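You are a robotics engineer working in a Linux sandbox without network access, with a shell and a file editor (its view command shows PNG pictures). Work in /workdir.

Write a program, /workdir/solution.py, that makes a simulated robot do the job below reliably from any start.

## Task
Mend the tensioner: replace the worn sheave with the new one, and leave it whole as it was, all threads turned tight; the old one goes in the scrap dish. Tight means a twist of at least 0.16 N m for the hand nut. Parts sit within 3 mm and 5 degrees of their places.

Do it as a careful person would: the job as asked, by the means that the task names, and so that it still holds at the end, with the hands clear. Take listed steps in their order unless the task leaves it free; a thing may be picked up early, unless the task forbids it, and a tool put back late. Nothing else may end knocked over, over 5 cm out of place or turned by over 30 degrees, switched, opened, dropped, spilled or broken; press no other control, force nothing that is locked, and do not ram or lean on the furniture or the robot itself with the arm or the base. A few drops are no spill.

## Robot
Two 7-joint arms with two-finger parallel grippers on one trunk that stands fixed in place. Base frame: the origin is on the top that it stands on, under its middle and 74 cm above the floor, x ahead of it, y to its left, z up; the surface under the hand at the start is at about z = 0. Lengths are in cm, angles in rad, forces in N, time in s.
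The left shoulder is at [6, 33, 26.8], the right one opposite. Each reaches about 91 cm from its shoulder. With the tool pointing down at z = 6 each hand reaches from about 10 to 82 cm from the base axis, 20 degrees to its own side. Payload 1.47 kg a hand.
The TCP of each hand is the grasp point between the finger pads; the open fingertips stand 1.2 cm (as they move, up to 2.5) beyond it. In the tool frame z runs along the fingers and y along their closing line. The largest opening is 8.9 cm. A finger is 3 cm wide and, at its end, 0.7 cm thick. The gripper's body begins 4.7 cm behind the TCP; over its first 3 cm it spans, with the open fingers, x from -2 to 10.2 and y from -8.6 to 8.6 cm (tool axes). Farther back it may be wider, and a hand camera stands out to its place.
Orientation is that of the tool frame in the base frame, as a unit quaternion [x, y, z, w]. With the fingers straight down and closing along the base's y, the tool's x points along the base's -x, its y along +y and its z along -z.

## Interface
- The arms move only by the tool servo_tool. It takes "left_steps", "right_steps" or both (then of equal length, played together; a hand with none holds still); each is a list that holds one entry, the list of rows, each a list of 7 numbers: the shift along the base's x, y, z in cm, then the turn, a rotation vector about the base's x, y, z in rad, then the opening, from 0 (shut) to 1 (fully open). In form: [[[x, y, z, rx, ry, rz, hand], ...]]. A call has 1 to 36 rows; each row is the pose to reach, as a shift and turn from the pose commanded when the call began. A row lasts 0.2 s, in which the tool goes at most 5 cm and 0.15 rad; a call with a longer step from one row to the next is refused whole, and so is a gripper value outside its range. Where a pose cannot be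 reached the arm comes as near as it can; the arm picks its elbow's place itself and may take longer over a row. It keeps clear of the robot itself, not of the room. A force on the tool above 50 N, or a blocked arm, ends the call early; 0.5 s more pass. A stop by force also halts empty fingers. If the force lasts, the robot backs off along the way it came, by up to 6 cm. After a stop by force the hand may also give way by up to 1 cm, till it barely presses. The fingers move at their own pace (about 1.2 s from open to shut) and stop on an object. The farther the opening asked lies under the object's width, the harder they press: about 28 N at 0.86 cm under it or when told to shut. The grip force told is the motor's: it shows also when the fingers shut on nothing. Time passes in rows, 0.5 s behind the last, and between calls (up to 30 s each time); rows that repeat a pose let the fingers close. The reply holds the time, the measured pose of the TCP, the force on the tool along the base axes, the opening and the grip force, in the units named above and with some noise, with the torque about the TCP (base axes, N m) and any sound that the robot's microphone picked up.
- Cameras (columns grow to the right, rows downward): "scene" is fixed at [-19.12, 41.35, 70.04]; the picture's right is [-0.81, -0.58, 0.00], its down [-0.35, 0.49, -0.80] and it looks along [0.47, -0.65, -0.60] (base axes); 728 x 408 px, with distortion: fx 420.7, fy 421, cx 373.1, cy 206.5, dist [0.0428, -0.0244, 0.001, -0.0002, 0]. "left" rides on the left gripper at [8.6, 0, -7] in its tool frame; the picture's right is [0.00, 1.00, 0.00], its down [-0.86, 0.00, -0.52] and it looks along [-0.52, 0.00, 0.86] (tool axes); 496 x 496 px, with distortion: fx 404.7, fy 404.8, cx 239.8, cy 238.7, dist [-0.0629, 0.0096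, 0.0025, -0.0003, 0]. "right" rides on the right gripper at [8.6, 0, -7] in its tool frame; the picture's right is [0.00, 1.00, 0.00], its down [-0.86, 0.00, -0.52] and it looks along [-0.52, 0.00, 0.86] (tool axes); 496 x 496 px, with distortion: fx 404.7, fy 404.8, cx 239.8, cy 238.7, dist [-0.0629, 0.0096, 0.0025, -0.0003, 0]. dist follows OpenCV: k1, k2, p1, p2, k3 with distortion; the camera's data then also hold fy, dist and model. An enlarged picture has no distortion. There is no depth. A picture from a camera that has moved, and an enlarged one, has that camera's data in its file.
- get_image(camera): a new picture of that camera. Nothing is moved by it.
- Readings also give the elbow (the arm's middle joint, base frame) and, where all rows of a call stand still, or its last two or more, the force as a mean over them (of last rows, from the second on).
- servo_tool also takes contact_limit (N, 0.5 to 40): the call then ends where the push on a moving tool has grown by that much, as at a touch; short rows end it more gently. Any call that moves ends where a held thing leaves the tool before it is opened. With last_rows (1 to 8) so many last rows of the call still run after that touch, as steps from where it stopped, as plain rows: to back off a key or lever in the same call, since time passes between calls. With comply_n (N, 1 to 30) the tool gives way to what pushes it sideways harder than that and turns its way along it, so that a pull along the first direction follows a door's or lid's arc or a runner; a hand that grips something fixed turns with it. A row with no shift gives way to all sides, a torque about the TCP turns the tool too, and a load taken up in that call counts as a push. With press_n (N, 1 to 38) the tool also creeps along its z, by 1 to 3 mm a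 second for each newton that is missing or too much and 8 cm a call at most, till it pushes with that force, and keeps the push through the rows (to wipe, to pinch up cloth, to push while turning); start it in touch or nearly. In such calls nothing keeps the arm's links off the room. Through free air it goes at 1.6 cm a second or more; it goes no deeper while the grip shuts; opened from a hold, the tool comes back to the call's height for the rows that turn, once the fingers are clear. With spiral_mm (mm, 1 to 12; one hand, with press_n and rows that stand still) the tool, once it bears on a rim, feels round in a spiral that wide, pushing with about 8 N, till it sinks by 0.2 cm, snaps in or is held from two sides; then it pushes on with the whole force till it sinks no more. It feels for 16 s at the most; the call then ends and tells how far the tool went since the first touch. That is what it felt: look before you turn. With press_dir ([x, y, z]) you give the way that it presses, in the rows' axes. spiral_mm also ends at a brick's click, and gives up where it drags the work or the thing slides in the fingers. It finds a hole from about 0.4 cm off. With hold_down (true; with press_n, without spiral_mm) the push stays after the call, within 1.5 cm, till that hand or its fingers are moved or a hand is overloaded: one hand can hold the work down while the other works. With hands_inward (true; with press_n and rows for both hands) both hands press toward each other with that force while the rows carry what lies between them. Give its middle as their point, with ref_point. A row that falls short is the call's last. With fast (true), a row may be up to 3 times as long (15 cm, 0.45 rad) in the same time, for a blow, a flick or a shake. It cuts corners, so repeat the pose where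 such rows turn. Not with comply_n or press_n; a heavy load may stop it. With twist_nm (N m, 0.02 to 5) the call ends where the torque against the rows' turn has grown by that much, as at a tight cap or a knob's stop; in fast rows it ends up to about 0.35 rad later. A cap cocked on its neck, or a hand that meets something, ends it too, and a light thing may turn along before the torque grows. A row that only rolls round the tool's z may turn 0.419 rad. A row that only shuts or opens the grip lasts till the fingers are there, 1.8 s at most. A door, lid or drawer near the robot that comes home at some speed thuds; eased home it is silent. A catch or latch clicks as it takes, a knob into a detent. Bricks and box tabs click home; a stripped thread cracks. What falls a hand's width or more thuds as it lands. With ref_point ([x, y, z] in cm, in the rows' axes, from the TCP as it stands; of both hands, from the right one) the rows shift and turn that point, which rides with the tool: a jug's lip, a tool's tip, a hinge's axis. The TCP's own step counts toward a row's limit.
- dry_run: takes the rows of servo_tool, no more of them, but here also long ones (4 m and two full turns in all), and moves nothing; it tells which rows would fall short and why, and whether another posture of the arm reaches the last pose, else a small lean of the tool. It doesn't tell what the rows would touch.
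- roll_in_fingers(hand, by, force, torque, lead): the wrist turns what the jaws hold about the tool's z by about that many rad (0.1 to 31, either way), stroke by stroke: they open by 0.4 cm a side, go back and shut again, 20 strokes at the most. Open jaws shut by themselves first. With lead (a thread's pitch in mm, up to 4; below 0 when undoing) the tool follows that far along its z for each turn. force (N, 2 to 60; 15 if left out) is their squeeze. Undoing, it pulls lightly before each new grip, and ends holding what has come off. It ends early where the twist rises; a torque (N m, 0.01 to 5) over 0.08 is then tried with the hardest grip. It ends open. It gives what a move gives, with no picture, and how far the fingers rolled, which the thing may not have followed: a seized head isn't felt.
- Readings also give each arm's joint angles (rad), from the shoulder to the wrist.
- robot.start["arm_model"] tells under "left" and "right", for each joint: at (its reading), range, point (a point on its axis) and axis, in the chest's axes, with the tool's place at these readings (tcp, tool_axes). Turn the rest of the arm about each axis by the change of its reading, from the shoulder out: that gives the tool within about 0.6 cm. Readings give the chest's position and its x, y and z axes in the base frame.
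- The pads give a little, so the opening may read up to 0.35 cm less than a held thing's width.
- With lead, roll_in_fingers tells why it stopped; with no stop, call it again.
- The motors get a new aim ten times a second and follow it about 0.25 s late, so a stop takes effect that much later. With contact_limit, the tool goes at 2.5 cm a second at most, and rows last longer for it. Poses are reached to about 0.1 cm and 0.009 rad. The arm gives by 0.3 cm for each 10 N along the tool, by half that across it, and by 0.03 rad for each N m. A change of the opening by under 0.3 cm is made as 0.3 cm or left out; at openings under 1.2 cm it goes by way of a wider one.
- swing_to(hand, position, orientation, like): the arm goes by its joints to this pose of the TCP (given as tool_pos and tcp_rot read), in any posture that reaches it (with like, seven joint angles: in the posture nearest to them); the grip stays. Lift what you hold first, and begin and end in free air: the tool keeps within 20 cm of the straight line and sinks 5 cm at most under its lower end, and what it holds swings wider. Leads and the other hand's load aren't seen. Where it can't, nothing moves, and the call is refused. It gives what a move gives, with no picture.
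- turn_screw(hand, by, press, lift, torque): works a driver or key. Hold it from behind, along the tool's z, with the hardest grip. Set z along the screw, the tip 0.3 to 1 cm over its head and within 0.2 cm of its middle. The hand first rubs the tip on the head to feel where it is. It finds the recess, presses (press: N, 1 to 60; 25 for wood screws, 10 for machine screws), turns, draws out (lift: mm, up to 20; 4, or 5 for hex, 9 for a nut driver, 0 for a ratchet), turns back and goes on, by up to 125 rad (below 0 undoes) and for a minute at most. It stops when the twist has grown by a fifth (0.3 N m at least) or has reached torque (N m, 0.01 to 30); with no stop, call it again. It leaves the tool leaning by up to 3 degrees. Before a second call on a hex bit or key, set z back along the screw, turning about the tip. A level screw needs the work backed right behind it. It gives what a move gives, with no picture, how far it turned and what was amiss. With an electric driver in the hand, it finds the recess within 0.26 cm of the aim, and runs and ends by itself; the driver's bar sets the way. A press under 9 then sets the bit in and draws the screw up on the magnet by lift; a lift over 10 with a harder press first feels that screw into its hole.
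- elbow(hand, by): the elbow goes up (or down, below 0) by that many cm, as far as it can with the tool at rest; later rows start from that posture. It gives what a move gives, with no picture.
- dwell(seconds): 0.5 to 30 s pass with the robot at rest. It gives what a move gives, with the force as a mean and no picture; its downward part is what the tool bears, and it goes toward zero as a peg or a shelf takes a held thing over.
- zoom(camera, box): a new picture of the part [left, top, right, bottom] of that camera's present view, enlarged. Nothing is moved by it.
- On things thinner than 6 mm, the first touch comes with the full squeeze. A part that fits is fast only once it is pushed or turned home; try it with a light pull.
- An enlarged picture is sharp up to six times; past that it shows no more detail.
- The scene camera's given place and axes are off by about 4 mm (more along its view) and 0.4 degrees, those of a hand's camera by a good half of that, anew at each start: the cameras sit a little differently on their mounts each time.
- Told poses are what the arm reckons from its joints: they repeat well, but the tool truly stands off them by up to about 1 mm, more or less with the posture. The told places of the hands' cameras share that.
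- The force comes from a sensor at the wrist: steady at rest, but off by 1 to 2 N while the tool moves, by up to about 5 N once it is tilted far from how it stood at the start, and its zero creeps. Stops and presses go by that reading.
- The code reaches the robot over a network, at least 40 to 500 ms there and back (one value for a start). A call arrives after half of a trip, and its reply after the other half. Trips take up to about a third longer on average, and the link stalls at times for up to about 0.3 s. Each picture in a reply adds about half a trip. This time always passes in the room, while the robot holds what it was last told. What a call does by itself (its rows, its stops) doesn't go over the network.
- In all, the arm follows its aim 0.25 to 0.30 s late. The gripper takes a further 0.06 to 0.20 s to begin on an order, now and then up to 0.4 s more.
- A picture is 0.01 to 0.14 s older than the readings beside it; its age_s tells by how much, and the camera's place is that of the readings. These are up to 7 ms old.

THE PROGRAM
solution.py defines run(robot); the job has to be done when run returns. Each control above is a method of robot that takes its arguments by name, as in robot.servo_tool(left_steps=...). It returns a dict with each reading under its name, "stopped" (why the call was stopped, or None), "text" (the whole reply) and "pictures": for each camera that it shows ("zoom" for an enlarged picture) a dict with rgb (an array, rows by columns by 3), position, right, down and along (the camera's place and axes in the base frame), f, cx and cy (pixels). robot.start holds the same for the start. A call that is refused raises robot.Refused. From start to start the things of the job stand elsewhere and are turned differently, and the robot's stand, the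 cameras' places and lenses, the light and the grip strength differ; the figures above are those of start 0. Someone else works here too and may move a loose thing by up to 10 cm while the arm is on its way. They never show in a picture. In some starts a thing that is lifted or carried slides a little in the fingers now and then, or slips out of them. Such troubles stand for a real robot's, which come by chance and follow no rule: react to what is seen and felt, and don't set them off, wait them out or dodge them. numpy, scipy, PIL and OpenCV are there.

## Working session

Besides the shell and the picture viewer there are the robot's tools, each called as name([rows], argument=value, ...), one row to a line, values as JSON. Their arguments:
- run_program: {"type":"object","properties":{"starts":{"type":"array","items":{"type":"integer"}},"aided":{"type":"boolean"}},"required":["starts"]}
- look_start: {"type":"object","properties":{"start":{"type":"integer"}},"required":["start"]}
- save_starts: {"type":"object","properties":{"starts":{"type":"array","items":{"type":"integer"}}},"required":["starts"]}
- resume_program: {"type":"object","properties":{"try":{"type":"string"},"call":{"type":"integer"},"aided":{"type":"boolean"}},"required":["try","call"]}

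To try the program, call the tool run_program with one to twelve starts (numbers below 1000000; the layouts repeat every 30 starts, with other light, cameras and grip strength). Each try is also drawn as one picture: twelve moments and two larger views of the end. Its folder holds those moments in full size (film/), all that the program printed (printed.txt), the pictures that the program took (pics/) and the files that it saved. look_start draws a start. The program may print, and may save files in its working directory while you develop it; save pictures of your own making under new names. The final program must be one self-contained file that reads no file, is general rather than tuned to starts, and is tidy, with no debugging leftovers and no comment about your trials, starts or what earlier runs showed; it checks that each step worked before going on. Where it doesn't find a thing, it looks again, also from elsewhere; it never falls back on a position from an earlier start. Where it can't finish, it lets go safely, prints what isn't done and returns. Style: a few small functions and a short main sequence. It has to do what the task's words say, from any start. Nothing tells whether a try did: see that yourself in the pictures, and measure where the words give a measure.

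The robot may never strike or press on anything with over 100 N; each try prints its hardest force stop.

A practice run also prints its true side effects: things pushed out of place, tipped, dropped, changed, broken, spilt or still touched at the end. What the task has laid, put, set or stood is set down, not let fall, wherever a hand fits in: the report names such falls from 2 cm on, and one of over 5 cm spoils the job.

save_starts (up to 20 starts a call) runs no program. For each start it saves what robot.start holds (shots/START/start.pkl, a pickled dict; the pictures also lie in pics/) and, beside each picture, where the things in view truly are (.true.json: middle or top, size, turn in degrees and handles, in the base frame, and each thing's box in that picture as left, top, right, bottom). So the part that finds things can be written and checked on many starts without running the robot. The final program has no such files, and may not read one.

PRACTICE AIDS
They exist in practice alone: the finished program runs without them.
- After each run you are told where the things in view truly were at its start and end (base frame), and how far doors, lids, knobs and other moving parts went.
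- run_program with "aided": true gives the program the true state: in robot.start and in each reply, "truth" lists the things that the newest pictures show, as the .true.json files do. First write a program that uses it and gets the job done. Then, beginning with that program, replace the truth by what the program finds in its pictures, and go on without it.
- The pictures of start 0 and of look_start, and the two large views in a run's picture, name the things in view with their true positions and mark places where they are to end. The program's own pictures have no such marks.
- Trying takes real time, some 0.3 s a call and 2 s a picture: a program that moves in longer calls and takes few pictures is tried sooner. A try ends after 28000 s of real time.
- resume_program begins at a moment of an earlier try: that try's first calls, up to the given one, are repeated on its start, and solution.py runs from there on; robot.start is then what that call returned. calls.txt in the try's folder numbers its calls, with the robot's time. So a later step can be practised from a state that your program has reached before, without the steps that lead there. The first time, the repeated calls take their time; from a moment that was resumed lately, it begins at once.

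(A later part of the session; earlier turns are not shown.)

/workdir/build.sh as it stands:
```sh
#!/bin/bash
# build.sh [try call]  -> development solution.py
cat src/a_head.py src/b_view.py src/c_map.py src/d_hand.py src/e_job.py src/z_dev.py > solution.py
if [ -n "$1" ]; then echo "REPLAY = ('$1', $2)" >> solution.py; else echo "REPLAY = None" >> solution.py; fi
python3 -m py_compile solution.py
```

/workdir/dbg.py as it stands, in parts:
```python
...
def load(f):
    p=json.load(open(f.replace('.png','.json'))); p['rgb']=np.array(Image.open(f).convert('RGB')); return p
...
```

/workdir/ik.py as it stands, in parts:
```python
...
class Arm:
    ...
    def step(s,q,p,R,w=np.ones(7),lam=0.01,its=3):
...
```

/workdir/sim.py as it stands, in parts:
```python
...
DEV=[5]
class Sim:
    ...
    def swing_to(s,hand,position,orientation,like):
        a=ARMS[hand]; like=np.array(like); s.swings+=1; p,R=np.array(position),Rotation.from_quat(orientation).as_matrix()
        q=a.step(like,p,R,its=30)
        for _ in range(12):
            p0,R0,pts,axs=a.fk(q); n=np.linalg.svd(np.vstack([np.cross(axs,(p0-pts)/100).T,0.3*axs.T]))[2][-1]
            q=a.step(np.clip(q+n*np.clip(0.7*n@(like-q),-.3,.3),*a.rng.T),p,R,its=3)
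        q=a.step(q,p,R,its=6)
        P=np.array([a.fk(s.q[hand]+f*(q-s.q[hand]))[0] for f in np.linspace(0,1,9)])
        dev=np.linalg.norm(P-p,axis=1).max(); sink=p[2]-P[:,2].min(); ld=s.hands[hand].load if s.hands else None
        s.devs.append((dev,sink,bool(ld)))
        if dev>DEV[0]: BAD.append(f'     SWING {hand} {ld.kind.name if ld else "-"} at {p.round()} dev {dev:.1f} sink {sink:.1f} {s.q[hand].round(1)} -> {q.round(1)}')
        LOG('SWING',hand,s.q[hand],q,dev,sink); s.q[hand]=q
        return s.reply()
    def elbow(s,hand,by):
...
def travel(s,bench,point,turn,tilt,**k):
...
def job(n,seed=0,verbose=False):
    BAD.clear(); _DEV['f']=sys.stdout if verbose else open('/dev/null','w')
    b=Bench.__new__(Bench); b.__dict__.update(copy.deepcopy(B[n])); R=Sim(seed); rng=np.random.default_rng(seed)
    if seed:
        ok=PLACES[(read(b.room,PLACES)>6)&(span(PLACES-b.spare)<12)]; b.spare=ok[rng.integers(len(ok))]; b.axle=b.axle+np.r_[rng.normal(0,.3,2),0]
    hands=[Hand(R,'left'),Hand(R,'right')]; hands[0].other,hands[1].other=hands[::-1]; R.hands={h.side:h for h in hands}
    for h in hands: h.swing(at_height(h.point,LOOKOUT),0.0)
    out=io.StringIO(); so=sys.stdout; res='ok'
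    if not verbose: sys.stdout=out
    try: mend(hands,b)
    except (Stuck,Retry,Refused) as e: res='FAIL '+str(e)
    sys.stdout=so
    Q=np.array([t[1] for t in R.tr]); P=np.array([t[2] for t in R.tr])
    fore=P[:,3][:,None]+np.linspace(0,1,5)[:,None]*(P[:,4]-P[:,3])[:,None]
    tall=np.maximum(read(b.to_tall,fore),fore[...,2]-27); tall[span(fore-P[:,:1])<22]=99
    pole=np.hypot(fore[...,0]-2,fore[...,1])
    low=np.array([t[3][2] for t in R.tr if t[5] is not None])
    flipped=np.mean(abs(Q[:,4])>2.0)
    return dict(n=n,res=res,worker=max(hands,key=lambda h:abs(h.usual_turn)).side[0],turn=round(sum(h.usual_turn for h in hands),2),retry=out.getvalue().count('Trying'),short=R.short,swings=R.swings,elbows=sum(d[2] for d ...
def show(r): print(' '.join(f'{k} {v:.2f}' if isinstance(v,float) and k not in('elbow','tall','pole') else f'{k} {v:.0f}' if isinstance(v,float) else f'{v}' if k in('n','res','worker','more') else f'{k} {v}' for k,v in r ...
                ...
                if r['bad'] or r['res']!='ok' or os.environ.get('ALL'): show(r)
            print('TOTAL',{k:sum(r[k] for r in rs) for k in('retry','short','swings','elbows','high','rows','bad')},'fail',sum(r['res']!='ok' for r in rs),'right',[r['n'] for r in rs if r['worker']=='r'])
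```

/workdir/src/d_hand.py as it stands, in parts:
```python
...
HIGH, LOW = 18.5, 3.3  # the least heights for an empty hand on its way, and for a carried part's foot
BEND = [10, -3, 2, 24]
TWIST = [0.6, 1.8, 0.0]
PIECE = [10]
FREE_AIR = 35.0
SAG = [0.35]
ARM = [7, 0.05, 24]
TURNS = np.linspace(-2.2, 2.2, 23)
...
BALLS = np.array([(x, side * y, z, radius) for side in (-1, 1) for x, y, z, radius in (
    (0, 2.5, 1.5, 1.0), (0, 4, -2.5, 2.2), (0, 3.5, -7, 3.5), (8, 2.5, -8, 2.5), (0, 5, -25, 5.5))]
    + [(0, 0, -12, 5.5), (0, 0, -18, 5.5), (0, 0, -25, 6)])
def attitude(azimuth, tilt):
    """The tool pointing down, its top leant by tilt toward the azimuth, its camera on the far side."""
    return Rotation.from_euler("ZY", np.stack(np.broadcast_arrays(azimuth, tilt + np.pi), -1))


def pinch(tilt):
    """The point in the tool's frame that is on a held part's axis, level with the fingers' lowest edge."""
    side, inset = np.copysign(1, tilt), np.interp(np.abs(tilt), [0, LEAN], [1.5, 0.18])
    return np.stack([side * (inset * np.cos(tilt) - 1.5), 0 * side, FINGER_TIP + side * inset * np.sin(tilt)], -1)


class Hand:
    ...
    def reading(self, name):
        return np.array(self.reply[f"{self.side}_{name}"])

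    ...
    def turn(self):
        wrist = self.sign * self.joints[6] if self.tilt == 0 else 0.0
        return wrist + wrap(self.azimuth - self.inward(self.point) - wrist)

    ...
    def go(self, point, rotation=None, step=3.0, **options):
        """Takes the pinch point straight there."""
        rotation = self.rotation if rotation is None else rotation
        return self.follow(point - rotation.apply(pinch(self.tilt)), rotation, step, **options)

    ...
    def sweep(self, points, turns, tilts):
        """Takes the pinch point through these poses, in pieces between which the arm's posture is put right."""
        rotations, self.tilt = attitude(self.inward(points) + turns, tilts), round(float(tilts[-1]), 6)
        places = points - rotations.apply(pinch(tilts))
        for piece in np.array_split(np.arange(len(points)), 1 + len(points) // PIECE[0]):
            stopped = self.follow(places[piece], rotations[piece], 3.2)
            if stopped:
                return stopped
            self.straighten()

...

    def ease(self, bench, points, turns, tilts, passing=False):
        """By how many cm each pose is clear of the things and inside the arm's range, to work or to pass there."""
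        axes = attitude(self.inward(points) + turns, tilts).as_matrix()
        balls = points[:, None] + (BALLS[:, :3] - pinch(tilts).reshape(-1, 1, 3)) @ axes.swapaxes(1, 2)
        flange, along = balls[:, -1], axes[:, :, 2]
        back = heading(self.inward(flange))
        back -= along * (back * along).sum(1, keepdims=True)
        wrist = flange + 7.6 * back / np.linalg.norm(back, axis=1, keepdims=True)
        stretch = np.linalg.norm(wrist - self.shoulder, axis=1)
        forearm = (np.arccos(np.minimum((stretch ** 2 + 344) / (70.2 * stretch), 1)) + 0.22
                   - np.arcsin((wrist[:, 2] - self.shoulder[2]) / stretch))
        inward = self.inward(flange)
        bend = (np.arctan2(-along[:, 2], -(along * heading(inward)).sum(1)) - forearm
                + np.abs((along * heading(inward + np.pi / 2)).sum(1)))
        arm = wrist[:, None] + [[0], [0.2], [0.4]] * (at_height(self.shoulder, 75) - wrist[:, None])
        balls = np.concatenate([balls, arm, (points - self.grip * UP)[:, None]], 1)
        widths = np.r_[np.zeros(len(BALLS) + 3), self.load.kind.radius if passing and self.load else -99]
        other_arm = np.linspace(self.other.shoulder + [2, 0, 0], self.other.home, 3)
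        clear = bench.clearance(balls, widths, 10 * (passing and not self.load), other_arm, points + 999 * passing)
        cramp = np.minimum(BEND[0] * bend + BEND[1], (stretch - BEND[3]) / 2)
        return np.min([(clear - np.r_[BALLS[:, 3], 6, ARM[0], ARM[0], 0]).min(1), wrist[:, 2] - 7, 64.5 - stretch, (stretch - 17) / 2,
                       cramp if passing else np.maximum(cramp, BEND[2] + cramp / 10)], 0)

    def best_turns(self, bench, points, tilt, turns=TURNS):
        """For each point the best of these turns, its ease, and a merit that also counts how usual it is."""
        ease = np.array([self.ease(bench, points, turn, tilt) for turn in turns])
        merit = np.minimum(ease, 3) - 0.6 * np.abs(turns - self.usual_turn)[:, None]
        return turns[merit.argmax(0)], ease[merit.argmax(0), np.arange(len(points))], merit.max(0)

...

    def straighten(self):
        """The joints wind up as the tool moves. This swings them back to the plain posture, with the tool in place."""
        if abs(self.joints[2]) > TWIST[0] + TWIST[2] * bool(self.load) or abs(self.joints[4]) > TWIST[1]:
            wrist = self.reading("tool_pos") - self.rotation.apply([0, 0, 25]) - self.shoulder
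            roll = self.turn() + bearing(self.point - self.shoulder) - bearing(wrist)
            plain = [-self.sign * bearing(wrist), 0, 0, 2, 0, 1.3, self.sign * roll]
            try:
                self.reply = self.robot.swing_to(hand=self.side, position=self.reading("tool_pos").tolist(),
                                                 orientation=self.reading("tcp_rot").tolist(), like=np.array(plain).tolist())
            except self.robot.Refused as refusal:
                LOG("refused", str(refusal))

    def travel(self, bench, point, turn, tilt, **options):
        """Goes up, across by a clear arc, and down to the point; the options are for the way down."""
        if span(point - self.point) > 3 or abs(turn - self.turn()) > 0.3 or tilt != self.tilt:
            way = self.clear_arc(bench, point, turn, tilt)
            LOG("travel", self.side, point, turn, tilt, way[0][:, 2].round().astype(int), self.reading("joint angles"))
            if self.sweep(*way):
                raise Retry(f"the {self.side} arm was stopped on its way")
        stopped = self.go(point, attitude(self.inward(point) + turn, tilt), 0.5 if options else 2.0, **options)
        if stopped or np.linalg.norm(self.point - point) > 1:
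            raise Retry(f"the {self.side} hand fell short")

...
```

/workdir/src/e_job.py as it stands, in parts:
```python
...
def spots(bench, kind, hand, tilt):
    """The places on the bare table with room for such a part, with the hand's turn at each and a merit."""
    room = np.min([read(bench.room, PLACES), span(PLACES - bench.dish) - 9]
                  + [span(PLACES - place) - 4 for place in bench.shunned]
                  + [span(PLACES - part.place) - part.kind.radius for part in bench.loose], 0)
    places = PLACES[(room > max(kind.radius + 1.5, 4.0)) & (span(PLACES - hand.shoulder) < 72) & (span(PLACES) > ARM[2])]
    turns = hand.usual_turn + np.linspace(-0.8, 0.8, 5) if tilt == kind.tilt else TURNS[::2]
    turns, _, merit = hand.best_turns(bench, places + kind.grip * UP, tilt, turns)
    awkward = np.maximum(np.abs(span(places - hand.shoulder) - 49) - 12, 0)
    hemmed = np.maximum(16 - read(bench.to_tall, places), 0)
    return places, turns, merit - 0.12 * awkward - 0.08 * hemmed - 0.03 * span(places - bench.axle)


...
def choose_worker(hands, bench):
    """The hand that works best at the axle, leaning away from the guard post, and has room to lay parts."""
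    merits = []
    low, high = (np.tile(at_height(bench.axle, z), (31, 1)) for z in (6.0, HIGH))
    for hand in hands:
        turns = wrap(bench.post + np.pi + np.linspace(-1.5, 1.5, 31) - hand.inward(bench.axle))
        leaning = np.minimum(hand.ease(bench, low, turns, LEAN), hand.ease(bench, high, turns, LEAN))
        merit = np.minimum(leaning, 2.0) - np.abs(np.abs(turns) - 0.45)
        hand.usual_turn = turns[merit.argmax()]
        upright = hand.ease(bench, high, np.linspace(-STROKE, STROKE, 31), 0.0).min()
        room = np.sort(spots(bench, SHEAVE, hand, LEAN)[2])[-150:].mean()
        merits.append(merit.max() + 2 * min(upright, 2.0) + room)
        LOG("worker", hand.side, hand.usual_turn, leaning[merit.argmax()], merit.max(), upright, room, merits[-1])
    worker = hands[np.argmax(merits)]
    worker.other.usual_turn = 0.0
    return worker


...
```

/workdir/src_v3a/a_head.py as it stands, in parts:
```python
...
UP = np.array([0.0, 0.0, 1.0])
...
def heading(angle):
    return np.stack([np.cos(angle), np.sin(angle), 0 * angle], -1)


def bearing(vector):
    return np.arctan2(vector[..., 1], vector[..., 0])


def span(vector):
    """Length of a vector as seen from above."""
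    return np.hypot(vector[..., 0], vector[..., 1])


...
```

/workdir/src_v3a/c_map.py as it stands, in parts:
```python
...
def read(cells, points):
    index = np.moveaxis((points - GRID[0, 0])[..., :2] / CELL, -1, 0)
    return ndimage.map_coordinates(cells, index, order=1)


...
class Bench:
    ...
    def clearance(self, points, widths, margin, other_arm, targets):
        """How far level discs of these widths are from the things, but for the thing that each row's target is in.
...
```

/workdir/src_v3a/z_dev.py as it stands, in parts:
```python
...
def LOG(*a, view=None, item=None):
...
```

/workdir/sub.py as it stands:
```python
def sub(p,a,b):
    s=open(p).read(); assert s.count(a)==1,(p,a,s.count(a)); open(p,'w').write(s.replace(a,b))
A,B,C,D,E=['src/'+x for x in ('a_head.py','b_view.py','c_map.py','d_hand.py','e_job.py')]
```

```bash
cd /workdir && cat > tmp/ed.py <<'EOF'
from sub import *
s=open(D).read()
i=s.index('    def ease(self'); j=s.index('    def best_turns(self')
s=s[:i]+'''    def posture(self, flange, along):
        """For the tool at these flanges: points of the forearm, and how far the arm is inside its range."""
        inward = heading(self.inward(flange))
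        back = inward - along * (inward * along).sum(1, keepdims=True)
        wrist = flange + 7.6 * back / np.linalg.norm(back, axis=1, keepdims=True)
        reach, rise = span(wrist - self.shoulder), wrist[:, 2] - self.shoulder[2]
        stretch = np.hypot(reach, rise)
        slope = np.arccos(np.minimum((stretch ** 2 + 344) / (70.2 * stretch), 1)) - np.arctan2(rise, reach)
        forearm = np.cos(slope)[:, None] * inward + np.sin(slope)[:, None] * UP
        bend = np.arctan2(-along[:, 2], -(along * inward).sum(1)) - slope - 0.22 + np.abs(np.cross(along, inward)[:, 2])
        slack = np.min([10 * (63.5 - np.hypot(reach, np.maximum(rise, 20))), (stretch - 18) / BEND[1], BEND[0] * bend], 0)
        return wrist[:, None] + [[0], [12], [24]] * forearm[:, None], slack

    def ease(self, bench, points, turns, tilts, passing=False):
        """By how many cm each pose is clear of the things and inside the arm's range, to work or to pass there."""
        axes = attitude(self.inward(points) + turns, tilts).as_matrix()
        balls = points[:, None] + (BALLS[:, :3] - pinch(tilts).reshape(-1, 1, 3)) @ axes.swapaxes(1, 2)
        forearm, slack = self.posture(balls[:, -1], axes[:, :, 2])
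        balls = np.concatenate([balls, forearm, (points - self.grip * UP)[:, None]], 1)
        widths = np.r_[np.zeros(len(BALLS) + 3), self.load.kind.radius if passing and self.load else -99]
        other_arm = np.linspace(self.other.shoulder + [2, 0, 0], self.other.home, 3)
        clear = bench.clearance(balls, widths, 10 * (passing and not self.load), other_arm, points + 999 * passing)
        return np.min([(clear - np.r_[BALLS[:, 3], 6, ARM[0], ARM[0], 0]).min(1), forearm[:, 0, 2] - 7, slack], 0)

'''+s[j:]
open(D,'w').write(s)
sub(D,'BEND = [10, -3, 2, 24]','BEND = [5, 4, 0.4]')
sub(E,'np.abs(np.abs(turns) - 0.45)','BEND[2] * np.abs(turns)')
EOF
PYTHONPATH=. python3 tmp/ed.py; ./build.sh; export OMP_NUM_THREADS=1 && time N=5 python3 sim.py
```

```text
12 ok r turn -1.83 retry 0 short 0 swings 10 elbows 3 dev 3.84 j1 1.57 j3 0.83 j5 0.95 j6 0.52 j7 2.65 flip 0.00 elbow 29 tall 6 pole 16 high 0 rows 2480 bad 1 
     r -      [ 23. -25.  19.] 2.0 0.0 -> [ 23. -25.  17.] -1.8 0.0 q [ 0.4 -1.1  0.   2.9  0.   1.4 -2. ] -> [ 0.4 -1.1  0.   2.9  0.   1.3  1.8] tall=5.6
14 FAIL the spacer can't be brought to its place r turn -2.07 retry 10 short 10 swings 8 elbows 2 dev 4.27 j1 1.51 j3 0.98 j5 1.43 j6 0.44 j7 2.87 flip 0.00 elbow 26 tall 10 pole 12 high 97 rows 2209 bad 10 
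     r -      [23. -6. 12.] -2.1 0.62 -> [45. 15.  3.] -1.8 0.62 q [ 1.2 -0.   0.2  2.3 -0.4  1.3  2.6] -> [ 1.1  1.3  0.1 -0.  -0.7  2.1  1.8] elbow=28.7 short=1.0
     r -      [45. 16. 22.] -1.8 0.62 -> [45. 15.  3.] -1.8 0.62 q [ 1.1  1.3  0.1  0.  -0.7  2.1  1.8] -> [ 1.1  1.3  0.2  0.  -0.8  2.1  1.8] elbow=28.3 short=1.0
     r -      [45. 16. 20.] -1.8 0.62 -> [45. 15.  3.] -1.8 0.62 q [ 1.1  1.3  0.2  0.1 -0.8  2.1  1.9] -> [ 1.1  1.4  0.3  0.1 -0.9  2.   1.9] elbow=28.1 short=1.0
     r -      [46. 16. 17.] -1.8 0.62 -> [45. 15.  3.] -1.8 0.62 q [ 1.1  1.3  0.4  0.1 -0.9  2.   1.9] -> [ 1.1  1.4  0.6  0.1 -1.2  2.   1.9] elbow=28.2 short=1.0
     r -      [46. 17. 14.] -1.8 0.62 -> [45. 15.  3.] -1.8 0.62 q [ 1.1  1.3  0.6  0.1 -1.2  2.   2. ] -> [ 1.1  1.4  0.7  0.1 -1.3  2.   2. ] elbow=28.7 short=1.0
17 ok r turn -1.67 retry 0 short 0 swings 11 elbows 0 dev 3.98 j1 1.64 j3 0.88 j5 1.53 j6 0.14 j7 3.01 flip 0.00 elbow 45 tall 7 pole 13 high 125 rows 2672 bad 1 
     r spacer [ 28. -15.  16.] -1.7 0.62 -> [24. -2.  3.] -2.5 0.62 q [ 0.7 -0.4  0.4  2.6 -0.4  1.3  2.2] -> [ 0.7  0.4  0.5  2.1 -0.5  1.3  3. ] jmax=3.0
24 ok r turn -2.09 retry 0 short 0 swings 9 elbows 3 dev 3.60 j1 1.95 j3 0.92 j5 0.75 j6 0.59 j7 3.04 flip 0.00 elbow 46 tall 9 pole 12 high 129 rows 2721 bad 2 
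     r spacer [ 23. -10.  16.] -2.1 0.62 -> [24.  3.  3.] -2.9 0.62 q [ 1.  -0.2  0.3  2.4 -0.4  1.4  2.5] -> [ 1.1  0.5  0.1  1.9 -0.1  1.4  3. ] jmax=3.0
     r -      [24.  3.  3.] -2.9 0.62 -> [ 23. -10.   8.] -2.1 0.62 q [ 1.1  0.5  0.1  1.9 -0.1  1.4  3. ] -> [ 1.1 -0.1  0.1  2.5 -0.4  1.2  2.7] jmax=3.0
25 ok l turn -0.62 retry 0 short 0 swings 2 elbows 1 dev 5.26 j1 1.08 j3 1.30 j5 1.29 j6 0.20 j7 2.52 flip 0.00 elbow 43 tall 12 pole 23 high 0 rows 2147 bad 1 
     SWING left sheave at [55.  2. 21.] dev 5.3 sink 5.1 [-0.8  0.4  1.3  2.2  0.   0.4 -0.8] -> [ 0.4  0.1  0.1  2.1  0.8  0.5 -1.3]
28 ok r turn -2.04 retry 0 short 0 swings 9 elbows 3 dev 3.07 j1 1.76 j3 0.77 j5 1.50 j6 0.19 j7 2.99 flip 0.00 elbow 49 tall 10 pole 12 high 55 rows 2803 bad 2 
     r spacer [ 23. -10.  16.] -2.0 0.62 -> [ 38. -40.   3.] -2.8 0.62 q [ 0.7 -0.3  0.6  2.4 -0.3  1.4  2.4] -> [-0.1  0.3 -0.1  2.2 -0.1  1.3  3. ] jmax=3.0
     r -      [ 37. -40.   3.] -2.8 0.62 -> [ 23. -10.   8.] -2.0 0.62 q [-0.1  0.3 -0.1  2.2 -0.1  1.3  3. ] -> [ 0.6 -0.1  0.6  2.5 -0.4  1.2  2.6] jmax=3.0
29 ok r turn -1.76 retry 0 short 0 swings 10 elbows 3 dev 7.48 j1 1.57 j3 1.68 j5 1.50 j6 -0.07 j7 2.72 flip 0.00 elbow 29 tall 6 pole 17 high 55 rows 2793 bad 1 
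     SWING right sheave at [ 38. -14.   7.] dev 7.5 sink 0.0 [-0.6 -0.6  1.6  2.8  0.2  0.1  1.2] -> [ 0.8 -0.1 -0.1  2.7 -1.3  0.6  2.2]
TOTAL {'retry': 10, 'short': 10, 'swings': 214, 'elbows': 66, 'high': 3438, 'rows': 75179, 'bad': 18} fail 1 right [2, 3, 6, 7, 8, 10, 11, 12, 14, 17, 18, 20, 21, 23, 24, 27, 28, 29]
real	1m12.549s
user	1m58.569s
sys	0m5.096s
```

```bash
cd /workdir && cat > tmp/ed.py <<'EOF'
from sub import *
s=open(D).read()
i=s.index('    def straighten(self'); j=s.index('    def travel(self')
s=s[:i]+'''    def take_posture(self, like):
        """Swings the arm to the posture nearest to these joint angles that leaves the tool where it is."""
        try:
            self.reply = self.robot.swing_to(hand=self.side, position=self.reading("tool_pos").tolist(),
                                             orientation=self.reading("tcp_rot").tolist(), like=np.array(like).tolist())
        except self.robot.Refused as refusal:
            LOG("refused", str(refusal))

    def straighten(self):
        """The upper arm twists and the elbow sinks as the tool moves. This undoes that, with the tool at rest."""
        if self.load and abs(np.sin(self.joints[1:3]).prod()) > SAG[0]:
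            self.reply = self.robot.elbow(hand=self.side, by=30)
        for _ in range(6):
            if abs(self.joints[2]) > TWIST[0] + TWIST[2] * bool(self.load):
                self.take_posture(self.joints + np.copysign(TWIST[1], self.joints[2]) * np.array([1, 0, -1, 0, 0, 0, 0]))

'''+s[j:]
open(D,'w').write(s)
sub(D,'TWIST = [0.6, 1.8, 0.0]','TWIST = [0.5, 0.5, 9.0]')
sub(D,'''        slack = np.min([10 * (63.5 - np.hypot(reach, np.maximum(rise, 20))), (stretch''','''        spare = 63.5 - np.hypot(reach, np.maximum(rise, 20))
        slack = np.min([spare + 1, 10 * spare, (stretch''')
sub(E,'''hand.usual_turn + np.linspace(-0.8, 0.8, 5) if''','''np.clip(hand.usual_turn + np.linspace(-0.8, 0.8, 5), TURNS[0], TURNS[-1]) if''')
s=open('sim.py').read()
s=s.replace('q=a.step(like,p,R,its=30)','q=a.step(like,p,R,its=30) if abs(like-s.q[hand]).max()>1 else s.q[hand]').replace('DEV=[5]','DEV=[2]')
open('sim.py','w').write(s)
EOF
PYTHONPATH=. python3 tmp/ed.py; ./build.sh; export OMP_NUM_THREADS=1 && time N=5 python3 sim.py;  N=5 X='TWIST[:]=[0.5,0.4,0.2];SAG[0]=9' python3 sim.py
```

```text
20 ok l turn -0.41 retry 1 short 1 swings 130 elbows 0 dev 0.66 j1 3.05 j3 2.99 j5 2.40 j6 -0.21 j7 3.05 flip 0.07 elbow 14 tall 0 pole 4 high 126 rows 2900 bad 13 
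     l -      [42. 15.  4.] -1.2 0.62 -> [23. -5. 12.] -0.4 0.62 q [ 2.1 -0.3 -1.9  2.5  0.7  0.6 -2.1] -> [ 2.6  2.1 -1.9  2.8  2.2  2.1 -1.3] elbow=14.7 tall=0.7 pole=4.3
     l spacer [23. -5. 16.] -0.4 0.62 -> [45. 36.  3.] -1.2 0.62 q [ 2.4  2.  -2.1  2.7  2.   2.2 -1.3] -> [ 1.7 -0.2 -2.1  2.6  0.9  0.6 -2.2] elbow=15.6 tall=2.5 j5=2.4
     l -      [45. 36.  3.] -1.2 0.62 -> [23. -5. 11.] -0.4 0.62 q [ 1.7 -0.2 -2.1  2.6  0.9  0.6 -2.2] -> [ 2.6  2.1 -1.9  2.8  2.2  2.1 -1.3] elbow=14.6 tall=0.3 pole=5.2 j5=2.3
     l sheave [23. -5. 17.] -0.4 0.62 -> [54. 15.  4.] -1.2 0.62 q [ 2.4  2.  -2.1  2.7  2.   2.2 -1.3] -> [ 2.8 -0.4 -2.6  2.2  0.7  0.7 -2. ] elbow=17.5 tall=2.8 pole=4.9 jmax=3.0
     l -      [54. 15.  4.] -1.2 0.62 -> [23. -5.  9.] -0.4 0.62 q [ 2.8 -0.4 -2.6  2.2  0.7  0.7 -2. ] -> [ 2.7  2.1 -1.8  2.8  2.3  2.  -1.3] elbow=14.1 tall=0.0 pole=6.6 j5=2.3
TOTAL {'retry': 1, 'short': 1, 'swings': 365, 'elbows': 0, 'high': 3481, 'rows': 76230, 'bad': 13} fail 0 right [2, 3, 6, 7, 8, 10, 11, 12, 14, 17, 18, 21, 23, 24, 27, 28, 29]
TOTAL {'retry': 0, 'short': 0, 'swings': 291, 'elbows': 70, 'high': 3481, 'rows': 76223, 'bad': 0} fail 0 right [2, 3, 6, 7, 8, 10, 11, 12, 14, 17, 18, 21, 23, 24, 27, 28, 29]
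real	1m14.664s
user	2m5.743s
sys	0m5.052s
```

```bash
cd /workdir && export OMP_NUM_THREADS=1 && for s in 1 2 3 4 5; do N=3 X='TWIST[:]=[0.5,0.4,0.2];SAG[0]=9;DEV[0]=1.2' python3 sim.py $s; done
```

```text
18 ok r turn -1.76 retry 0 short 0 swings 41 elbows 21 dev 0.40 j1 2.97 j3 2.23 j5 1.48 j6 -0.09 j7 2.76 flip 0.00 elbow 13 tall 0 pole 3 high 256 rows 2966 bad 2 
     r sheave [24.  7.  1.] 2.0 0.62 -> [ 23. -20.  18.] -1.8 0.62 q [ 0.7  0.5  0.2  2.   0.4  1.1 -2.5] -> [ 2.6  2.1 -2.1  2.6  0.8  1.9  0.9] elbow=15.3 tall=0.0 pole=8.3 jmax=3.0
     r -      [ 23. -20.   9.] -1.8 0.62 -> [56.  3.  3.] -1.6 0.62 q [ 2.9  2.  -1.7  2.7  1.   1.8  1.1] -> [ 1.3  0.9 -0.6  1.5 -0.1  1.   1.9] elbow=15.2 tall=0.0 pole=2.8
26 ok l turn 0.64 retry 0 short 0 swings 5 elbows 2 dev 0.24 j1 1.33 j3 0.85 j5 1.54 j6 0.32 j7 2.82 flip 0.00 elbow 50 tall 6 pole 15 high 169 rows 2704 bad 1 
     r sheave [48.  5.  1.] -0.8 0.62 -> [ 29. -50.   5.] 2.0 0.62 q [ 0.7  0.5  0.2  2.1 -1.3  0.6  2.1] -> [-0.5  0.  -0.4  2.5  0.5  1.1 -2.7] tall=5.9
TOTAL {'retry': 0, 'short': 0, 'swings': 329, 'elbows': 79, 'high': 3454, 'rows': 76147, 'bad': 3} fail 0 right [2, 3, 6, 7, 8, 10, 11, 12, 14, 17, 18, 20, 21, 23, 24, 27, 28, 29]
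8 ok r turn -1.88 retry 0 short 0 swings 99 elbows 50 dev 0.44 j1 3.05 j3 2.63 j5 1.28 j6 -0.03 j7 2.84 flip 0.00 elbow 14 tall 0 pole 2 high 217 rows 2619 bad 4 
     r sheave [24.  9.  1.] 2.0 0.62 -> [ 23. -15.  18.] -1.9 0.62 q [ 0.8  0.5  0.2  1.9  0.4  1.1 -2.5] -> [ 2.8  1.7 -2.   2.5  0.7  1.7  1.2] elbow=26.3 tall=0.0 pole=7.4 jmax=3.1
     r -      [ 23. -15.   9.] -1.9 0.62 -> [ 27. -69.   3.] -1.8 0.62 q [ 2.9  1.7 -1.7  2.6  0.9  1.6  1.3] -> [ 0.5  1.8 -1.6  2.1  1.2  1.6  1.2] elbow=19.6 tall=0.0 pole=3.5
     r spacer [ 27. -69.   0.] -1.8 0.62 -> [ 23. -15.  17.] -1.9 0.62 q [ 0.5  1.9 -1.6  2.1  1.2  1.5  1.3] -> [ 2.6  2.1 -2.1  2.5  0.8  2.   1. ] elbow=15.1 tall=0.0 pole=5.3
29 ok r turn -1.86 retry 0 short 0 swings 31 elbows 14 dev 0.42 j1 1.54 j3 2.29 j5 1.47 j6 0.50 j7 2.77 flip 0.00 elbow 30 tall 7 pole 4 high 62 rows 2759 bad 2 
     r cap    [ 23. -25.  16.] -1.9 0.0 -> [42. 10.  4.] -1.9 0.0 q [-0.2 -1.3  0.5  2.9  0.5  1.5  1.4] -> [-1.3 -1.4  1.6  1.7  1.4  1.5  1.1] pole=3.8
     r -      [42. 10.  3.] -1.9 0.0 -> [ 23. -25.  16.] -1.9 0.0 q [-1.3 -1.4  1.6  1.7  1.4  1.5  1.1] -> [ 0.  -1.2  0.4  2.9  0.3  1.4  1.5] pole=4.0
TOTAL {'retry': 0, 'short': 0, 'swings': 365, 'elbows': 109, 'high': 3592, 'rows': 76826, 'bad': 6} fail 0 right [2, 3, 6, 7, 8, 10, 11, 12, 14, 17, 18, 21, 23, 24, 27, 28, 29]
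TOTAL {'retry': 0, 'short': 0, 'swings': 336, 'elbows': 113, 'high': 3382, 'rows': 76925, 'bad': 0} fail 0 right [2, 3, 6, 7, 8, 10, 11, 12, 14, 17, 18, 23, 24, 27, 28, 29]
0 ok l turn 0.61 retry 0 short 0 swings 13 elbows 7 dev 0.32 j1 1.35 j3 1.83 j5 1.81 j6 -0.25 j7 2.76 flip 0.00 elbow 45 tall 4 pole 15 high 229 rows 2853 bad 2 
     r -      [ 11. -62.  42.] 0.0 0.0 -> [45. 23.  4.] -0.2 0.62 q [-1.  -0.6 -0.2  1.9 -0.1  1.8  0.2] -> [ 0.9  0.6  0.   1.8 -1.   0.1  1.1] tall=4.6
     r sheave [45. 23.  1.] -0.2 0.62 -> [ 29. -50.   5.] 2.0 0.62 q [ 0.9  0.7 -0.1  1.8 -1.1  0.   1.2] -> [-0.5  0.  -0.4  2.5  0.5  1.1 -2.7] tall=4.6
8 ok r turn -1.80 retry 0 short 0 swings 98 elbows 49 dev 0.34 j1 3.04 j3 2.74 j5 1.33 j6 -0.10 j7 2.85 flip 0.00 elbow 13 tall 0 pole 1 high 160 rows 2573 bad 4 
     r sheave [22.  9.  1.] 2.0 0.62 -> [ 23. -15.  18.] -1.8 0.62 q [ 0.6  0.6  0.4  2.   0.3  1.1 -2.4] -> [ 2.8  1.7 -2.   2.5  0.7  1.7  1.1] elbow=24.1 tall=0.0 pole=6.6 jmax=3.0
     r -      [ 23. -15.   9.] -1.8 0.62 -> [ 20. -67.   3.] -1.8 0.62 q [ 2.9  1.8 -1.7  2.6  1.   1.6  1.2] -> [ 0.5  2.  -1.7  2.3  1.3  1.7  1.2] elbow=14.1 tall=0.0 pole=3.5
     r spacer [ 19. -67.   0.] -1.8 0.62 -> [ 23. -15.  17.] -1.8 0.62 q [ 0.5  2.1 -1.6  2.3  1.3  1.7  1.2] -> [ 2.7  2.1 -2.1  2.5  0.9  1.9  0.9] elbow=13.8 tall=0.0 pole=5.2
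9 ok l turn -0.56 retry 0 short 0 swings 22 elbows 9 dev 0.21 j1 1.75 j3 2.65 j5 1.35 j6 0.07 j7 2.54 flip 0.00 elbow 38 tall 4 pole 23 high 0 rows 2277 bad 2 
     r -      [ 35. -33.  43.] -0.0 0.0 -> [ 78. -10.   4.] -0.8 0.62 q [-0.5 -0.6  0.3  1.9  0.1  1.8 -0.2] -> [ 0.3  1.   0.1  1.2 -0.9  0.8  1.5] tall=4.7
     r sheave [ 78. -11.   1.] -0.8 0.62 -> [36. 14.  4.] 0.8 0.62 q [ 0.3  1.   0.1  1.2 -0.9  0.7  1.5] -> [-0.1  0.7  1.   2.3 -0.1  0.2 -1.1] tall=4.7
14 ok r turn -2.08 retry 0 short 0 swings 27 elbows 12 dev 0.70 j1 2.98 j3 1.82 j5 0.90 j6 0.10 j7 2.88 flip 0.00 elbow 40 tall 10 pole 3 high 48 rows 2517 bad 2 
     r sheave [37. 31.  1.] 0.8 0.62 -> [23. -5. 18.] -2.1 0.62 q [ 0.8  0.9  0.3  1.5  0.6  0.5 -1.4] -> [ 2.9  1.  -1.8  2.3  0.3  1.4  1.8] pole=3.4 jmax=3.0
     r -      [23. -5.  9.] -2.1 0.62 -> [53. 16.  3.] -1.2 0.62 q [ 2.8  1.  -1.6  2.4  0.5  1.3  1.8] -> [ 1.2  0.9 -0.3  1.4 -0.5  0.9  1.7] pole=3.3
TOTAL {'retry': 0, 'short': 0, 'swings': 412, 'elbows': 148, 'high': 3534, 'rows': 76644, 'bad': 10} fail 0 right [2, 3, 6, 7, 8, 10, 11, 12, 14, 17, 18, 23, 24, 27, 28, 29]
9 ok l turn -0.55 retry 0 short 0 swings 20 elbows 7 dev 0.15 j1 1.64 j3 2.67 j5 1.32 j6 0.09 j7 2.64 flip 0.00 elbow 37 tall 4 pole 23 high 0 rows 2292 bad 2 
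     r -      [ 35. -33.  43.] -0.0 0.0 -> [76. -9.  4.] -1.0 0.62 q [-0.5 -0.6  0.3  1.9  0.1  1.8 -0.2] -> [ 0.4  1.   0.2  1.1 -0.9  1.   1.6] tall=5.9
     r sheave [76. -9.  1.] -1.0 0.62 -> [32. 14.  4.] 0.8 0.62 q [ 0.4  1.1  0.2  1.1 -0.9  0.9  1.7] -> [-0.2  0.8  1.1  2.3 -0.5  0.2 -0.8] tall=4.8
14 ok r turn -2.08 retry 0 short 0 swings 152 elbows 72 dev 0.43 j1 2.97 j3 2.31 j5 1.28 j6 0.10 j7 2.88 flip 0.00 elbow 13 tall 0 pole 0 high 72 rows 2623 bad 6 
     r sheave [36. 30.  1.] 0.8 0.62 -> [23. -6. 18.] -2.1 0.62 q [ 0.8  0.8  0.3  1.6  0.6  0.5 -1.5] -> [ 2.9  1.1 -1.8  2.3  0.4  1.5  1.7] pole=3.2 jmax=3.0
     r -      [23. -6.  9.] -2.1 0.62 -> [ 25. -58.   3.] -2.0 0.62 q [ 2.8  1.1 -1.6  2.4  0.5  1.3  1.7] -> [ 0.8  2.  -1.7  2.3  1.2  1.8  1.3] elbow=14.5 pole=3.1
     r spacer [ 26. -59.   0.] -2.0 0.62 -> [23. -6. 17.] -2.1 0.62 q [ 0.9  2.  -1.6  2.3  1.3  1.8  1.3] -> [ 2.5  1.9 -2.   2.2  0.9  2.   1.2] elbow=13.9 tall=0.0 pole=1.2
TOTAL {'retry': 0, 'short': 0, 'swings': 472, 'elbows': 156, 'high': 3709, 'rows': 76913, 'bad': 8} fail 0 right [2, 3, 6, 7, 8, 10, 11, 12, 14, 17, 18, 21, 23, 24, 27, 28, 29]
```

```bash
cd /workdir && cat > tmp/ed.py <<'EOF'
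from sub import *
s=open(D).read()
i=s.index('    def straighten(self'); j=s.index('    def travel(self')
s=s[:i]+'''    def straighten(self):
        """The arm twists as the tool moves. This undoes that: by small steps, or in free air if it has flipped over."""
        for _ in range(4):
            if TWIST[0] < abs(self.joints[2]) < TWIST[2]:
                self.take_posture(self.joints + np.copysign(TWIST[1], self.joints[2]) * np.array([1, 0, -1, 0, 0, 0, 0]))
        if abs(self.joints[2]) >= TWIST[2] or abs(self.joints[4]) > TWIST[3]:
            here = self.point
            LOG("flipped", here, self.joints)
            self.rise(max(FREE_AIR - here[2], 0), 3.0)
            self.take_posture([-self.sign * bearing(here - self.shoulder), 0, 0, 2, 0, 1.3, self.sign * self.turn()])
            self.go(here)

'''+s[j:]
open(D,'w').write(s)
sub(D,'TWIST = [0.5, 0.5, 9.0]','TWIST = [0.5, 0.5, 1.5, 2.2]')
sub(D,'PIECE = [10]','PIECE = [12, 0.7]')
sub(D,'1 + len(points) // PIECE[0]):','1 + int(len(points) / PIECE[0] + np.ptp(turns) / PIECE[1])):')
sub(D,'SAG = [0.35]\n','')
sub('sim.py','if dev>DEV[0]: BAD','if dev>DEV[0] and (p[2]<32 or sink>4): BAD')
sub('sim.py','elbows=sum(d[2] for d in R.devs),','elbows=sum(d[2] for d in R.devs),flips=sum(d[0]>1.5 for d in R.devs),')
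sub('sim.py',"'swings','elbows',","'swings','elbows','flips',")
EOF
PYTHONPATH=. python3 tmp/ed.py; ./build.sh; export OMP_NUM_THREADS=1 && for s in 0 1 2 3 4 5; do N=3 X='DEV[0]=1.2' python3 sim.py $s; done
```

```text
TOTAL {'retry': 0, 'short': 0, 'swings': 336, 'elbows': 135, 'flips': np.int64(0), 'high': 3481, 'rows': 76221, 'bad': 0} fail 0 right [2, 3, 6, 7, 8, 10, 11, 12, 14, 17, 18, 21, 23, 24, 27, 28, 29]
9 ok l turn -0.56 retry 0 short 0 swings 12 elbows 10 flips 1 dev 15.49 j1 1.45 j3 2.29 j5 1.34 j6 0.03 j7 2.78 flip 0.00 elbow 40 tall 5 pole 23 high 0 rows 2301 bad 1 
     SWING right - at [41.  0. 37.] dev 15.5 sink 15.4 [-1.4  0.4  2.3  2.  -0.1  1.  -0.5] -> [ 0.8 -0.3 -0.1  2.   0.3  1.  -0.8]
26 ok l turn 0.64 retry 0 short 0 swings 6 elbows 4 flips 0 dev 0.40 j1 1.68 j3 0.65 j5 1.54 j6 0.32 j7 2.82 flip 0.00 elbow 50 tall 6 pole 15 high 169 rows 2704 bad 1 
     r sheave [48.  5.  1.] -0.8 0.62 -> [ 29. -50.   5.] 2.0 0.62 q [ 0.8  0.5 -0.   2.1 -1.3  0.5  2. ] -> [-0.9  0.  -0.   2.5  0.5  1.1 -2.7] tall=6.0
TOTAL {'retry': 0, 'short': 0, 'swings': 361, 'elbows': 151, 'flips': np.int64(1), 'high': 3436, 'rows': 76151, 'bad': 2} fail 0 right [2, 3, 6, 7, 8, 10, 11, 12, 14, 17, 18, 20, 21, 23, 24, 27, 28, 29]
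0 ok l turn 0.62 retry 0 short 0 swings 12 elbows 7 flips 0 dev 1.03 j1 1.57 j3 1.45 j5 1.80 j6 0.01 j7 2.86 flip 0.00 elbow 45 tall 5 pole 12 high 224 rows 2862 bad 2 
     r -      [ 11. -62.  42.] 0.0 0.0 -> [45. 22.  4.] -0.2 0.62 q [-1.  -0.6 -0.2  1.9 -0.1  1.8  0.2] -> [ 0.9  0.6 -0.   1.8 -0.9  0.1  1. ] tall=5.0
     r sheave [45. 23.  1.] -0.2 0.62 -> [ 29. -50.   5.] 2.0 0.62 q [ 1.   0.7 -0.1  1.8 -0.9  0.   1.1] -> [-0.8  0.  -0.1  2.5  0.5  1.1 -2.7] tall=4.7
TOTAL {'retry': 0, 'short': 0, 'swings': 368, 'elbows': 153, 'flips': np.int64(0), 'high': 3586, 'rows': 76889, 'bad': 2} fail 0 right [2, 3, 6, 7, 8, 10, 11, 12, 14, 17, 18, 21, 23, 24, 27, 28, 29]
TOTAL {'retry': 0, 'short': 0, 'swings': 332, 'elbows': 144, 'flips': np.int64(0), 'high': 3382, 'rows': 76907, 'bad': 0} fail 0 right [2, 3, 6, 7, 8, 10, 11, 12, 14, 17, 18, 23, 24, 27, 28, 29]
0 ok l turn 0.61 retry 0 short 0 swings 15 elbows 9 flips 0 dev 0.87 j1 1.57 j3 1.33 j5 1.82 j6 -0.01 j7 2.74 flip 0.00 elbow 45 tall 5 pole 15 high 229 rows 2853 bad 2 
     r -      [ 11. -62.  42.] 0.0 0.0 -> [45. 22.  4.] -0.2 0.62 q [-1.  -0.6 -0.2  1.9 -0.1  1.8  0.2] -> [ 0.9  0.6 -0.   1.8 -0.9  0.1  1. ] tall=5.0
     r sheave [45. 23.  1.] -0.2 0.62 -> [ 29. -50.   5.] 2.0 0.62 q [ 1.   0.7 -0.1  1.8 -0.9  0.   1.1] -> [-0.8  0.  -0.1  2.5  0.5  1.1 -2.7] tall=4.7
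9 ok l turn -0.56 retry 0 short 0 swings 9 elbows 8 flips 0 dev 0.74 j1 1.08 j3 0.97 j5 1.35 j6 0.06 j7 2.54 flip 0.00 elbow 38 tall 4 pole 23 high 0 rows 2276 bad 2 
     r -      [ 35. -33.  42.] -0.0 0.0 -> [ 78. -10.   4.] -0.8 0.62 q [-0.5 -0.6  0.3  1.9  0.1  1.8 -0.2] -> [ 0.4  0.9  0.   1.2 -0.8  0.7  1.4] tall=5.0
     r sheave [ 78. -11.   1.] -0.8 0.62 -> [36. 14.  4.] 0.8 0.62 q [ 0.4  1.   0.   1.2 -0.8  0.7  1.5] -> [ 0.5  0.4  0.4  2.2  1.   0.4 -1.8] tall=5.0
14 ok r turn -2.08 retry 0 short 0 swings 17 elbows 11 flips 0 dev 0.73 j1 1.98 j3 0.95 j5 1.01 j6 0.09 j7 2.87 flip 0.00 elbow 39 tall 9 pole 8 high 48 rows 2517 bad 1 
     r sheave [37. 31.  1.] 0.8 0.62 -> [23. -5. 18.] -2.1 0.62 q [ 0.7  0.9  0.4  1.5  0.5  0.5 -1.4] -> [ 1.4 -0.1 -0.   2.2 -0.4  1.5  2.5] pole=8.2
TOTAL {'retry': 0, 'short': 0, 'swings': 367, 'elbows': 166, 'flips': np.int64(0), 'high': 3534, 'rows': 76647, 'bad': 5} fail 0 right [2, 3, 6, 7, 8, 10, 11, 12, 14, 17, 18, 23, 24, 27, 28, 29]
9 ok l turn -0.55 retry 0 short 0 swings 12 elbows 10 flips 1 dev 15.83 j1 1.56 j3 2.32 j5 1.32 j6 0.02 j7 2.64 flip 0.00 elbow 37 tall 4 pole 23 high 0 rows 2303 bad 3 
     r -      [ 35. -33.  42.] -0.0 0.0 -> [76. -9.  4.] -1.0 0.62 q [-0.5 -0.6  0.3  1.9  0.1  1.8 -0.2] -> [ 0.4  1.   0.1  1.1 -0.8  0.9  1.6] tall=5.9
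     r sheave [76. -9.  1.] -1.0 0.62 -> [32. 14.  4.] 0.8 0.62 q [ 0.4  1.1  0.1  1.1 -0.8  0.9  1.6] -> [-0.1  0.6  1.1  2.3  0.   0.2 -1.1] tall=4.8
     SWING right - at [43. -3. 37.] dev 15.8 sink 15.8 [-1.6  0.5  2.3  2.  -0.2  1.  -0.4] -> [ 0.7 -0.3 -0.1  2.   0.2  1.1 -0.7]
14 ok r turn -2.08 retry 0 short 0 swings 22 elbows 14 flips 0 dev 0.68 j1 2.04 j3 1.00 j5 0.91 j6 0.09 j7 2.93 flip 0.00 elbow 41 tall 10 pole 8 high 72 rows 2619 bad 1 
     r sheave [36. 30.  1.] 0.8 0.62 -> [23. -6. 18.] -2.1 0.62 q [ 0.7  0.8  0.4  1.6  0.6  0.4 -1.4] -> [ 1.3 -0.1  0.   2.3 -0.4  1.5  2.5] pole=7.8
TOTAL {'retry': 0, 'short': 0, 'swings': 394, 'elbows': 177, 'flips': np.int64(1), 'high': 3709, 'rows': 76909, 'bad': 4} fail 0 right [2, 3, 6, 7, 8, 10, 11, 12, 14, 17, 18, 21, 23, 24, 27, 28, 29]
```

```bash
cd /workdir && cp -r src src_v3c && ./build.sh
```

```text
(no output)
```

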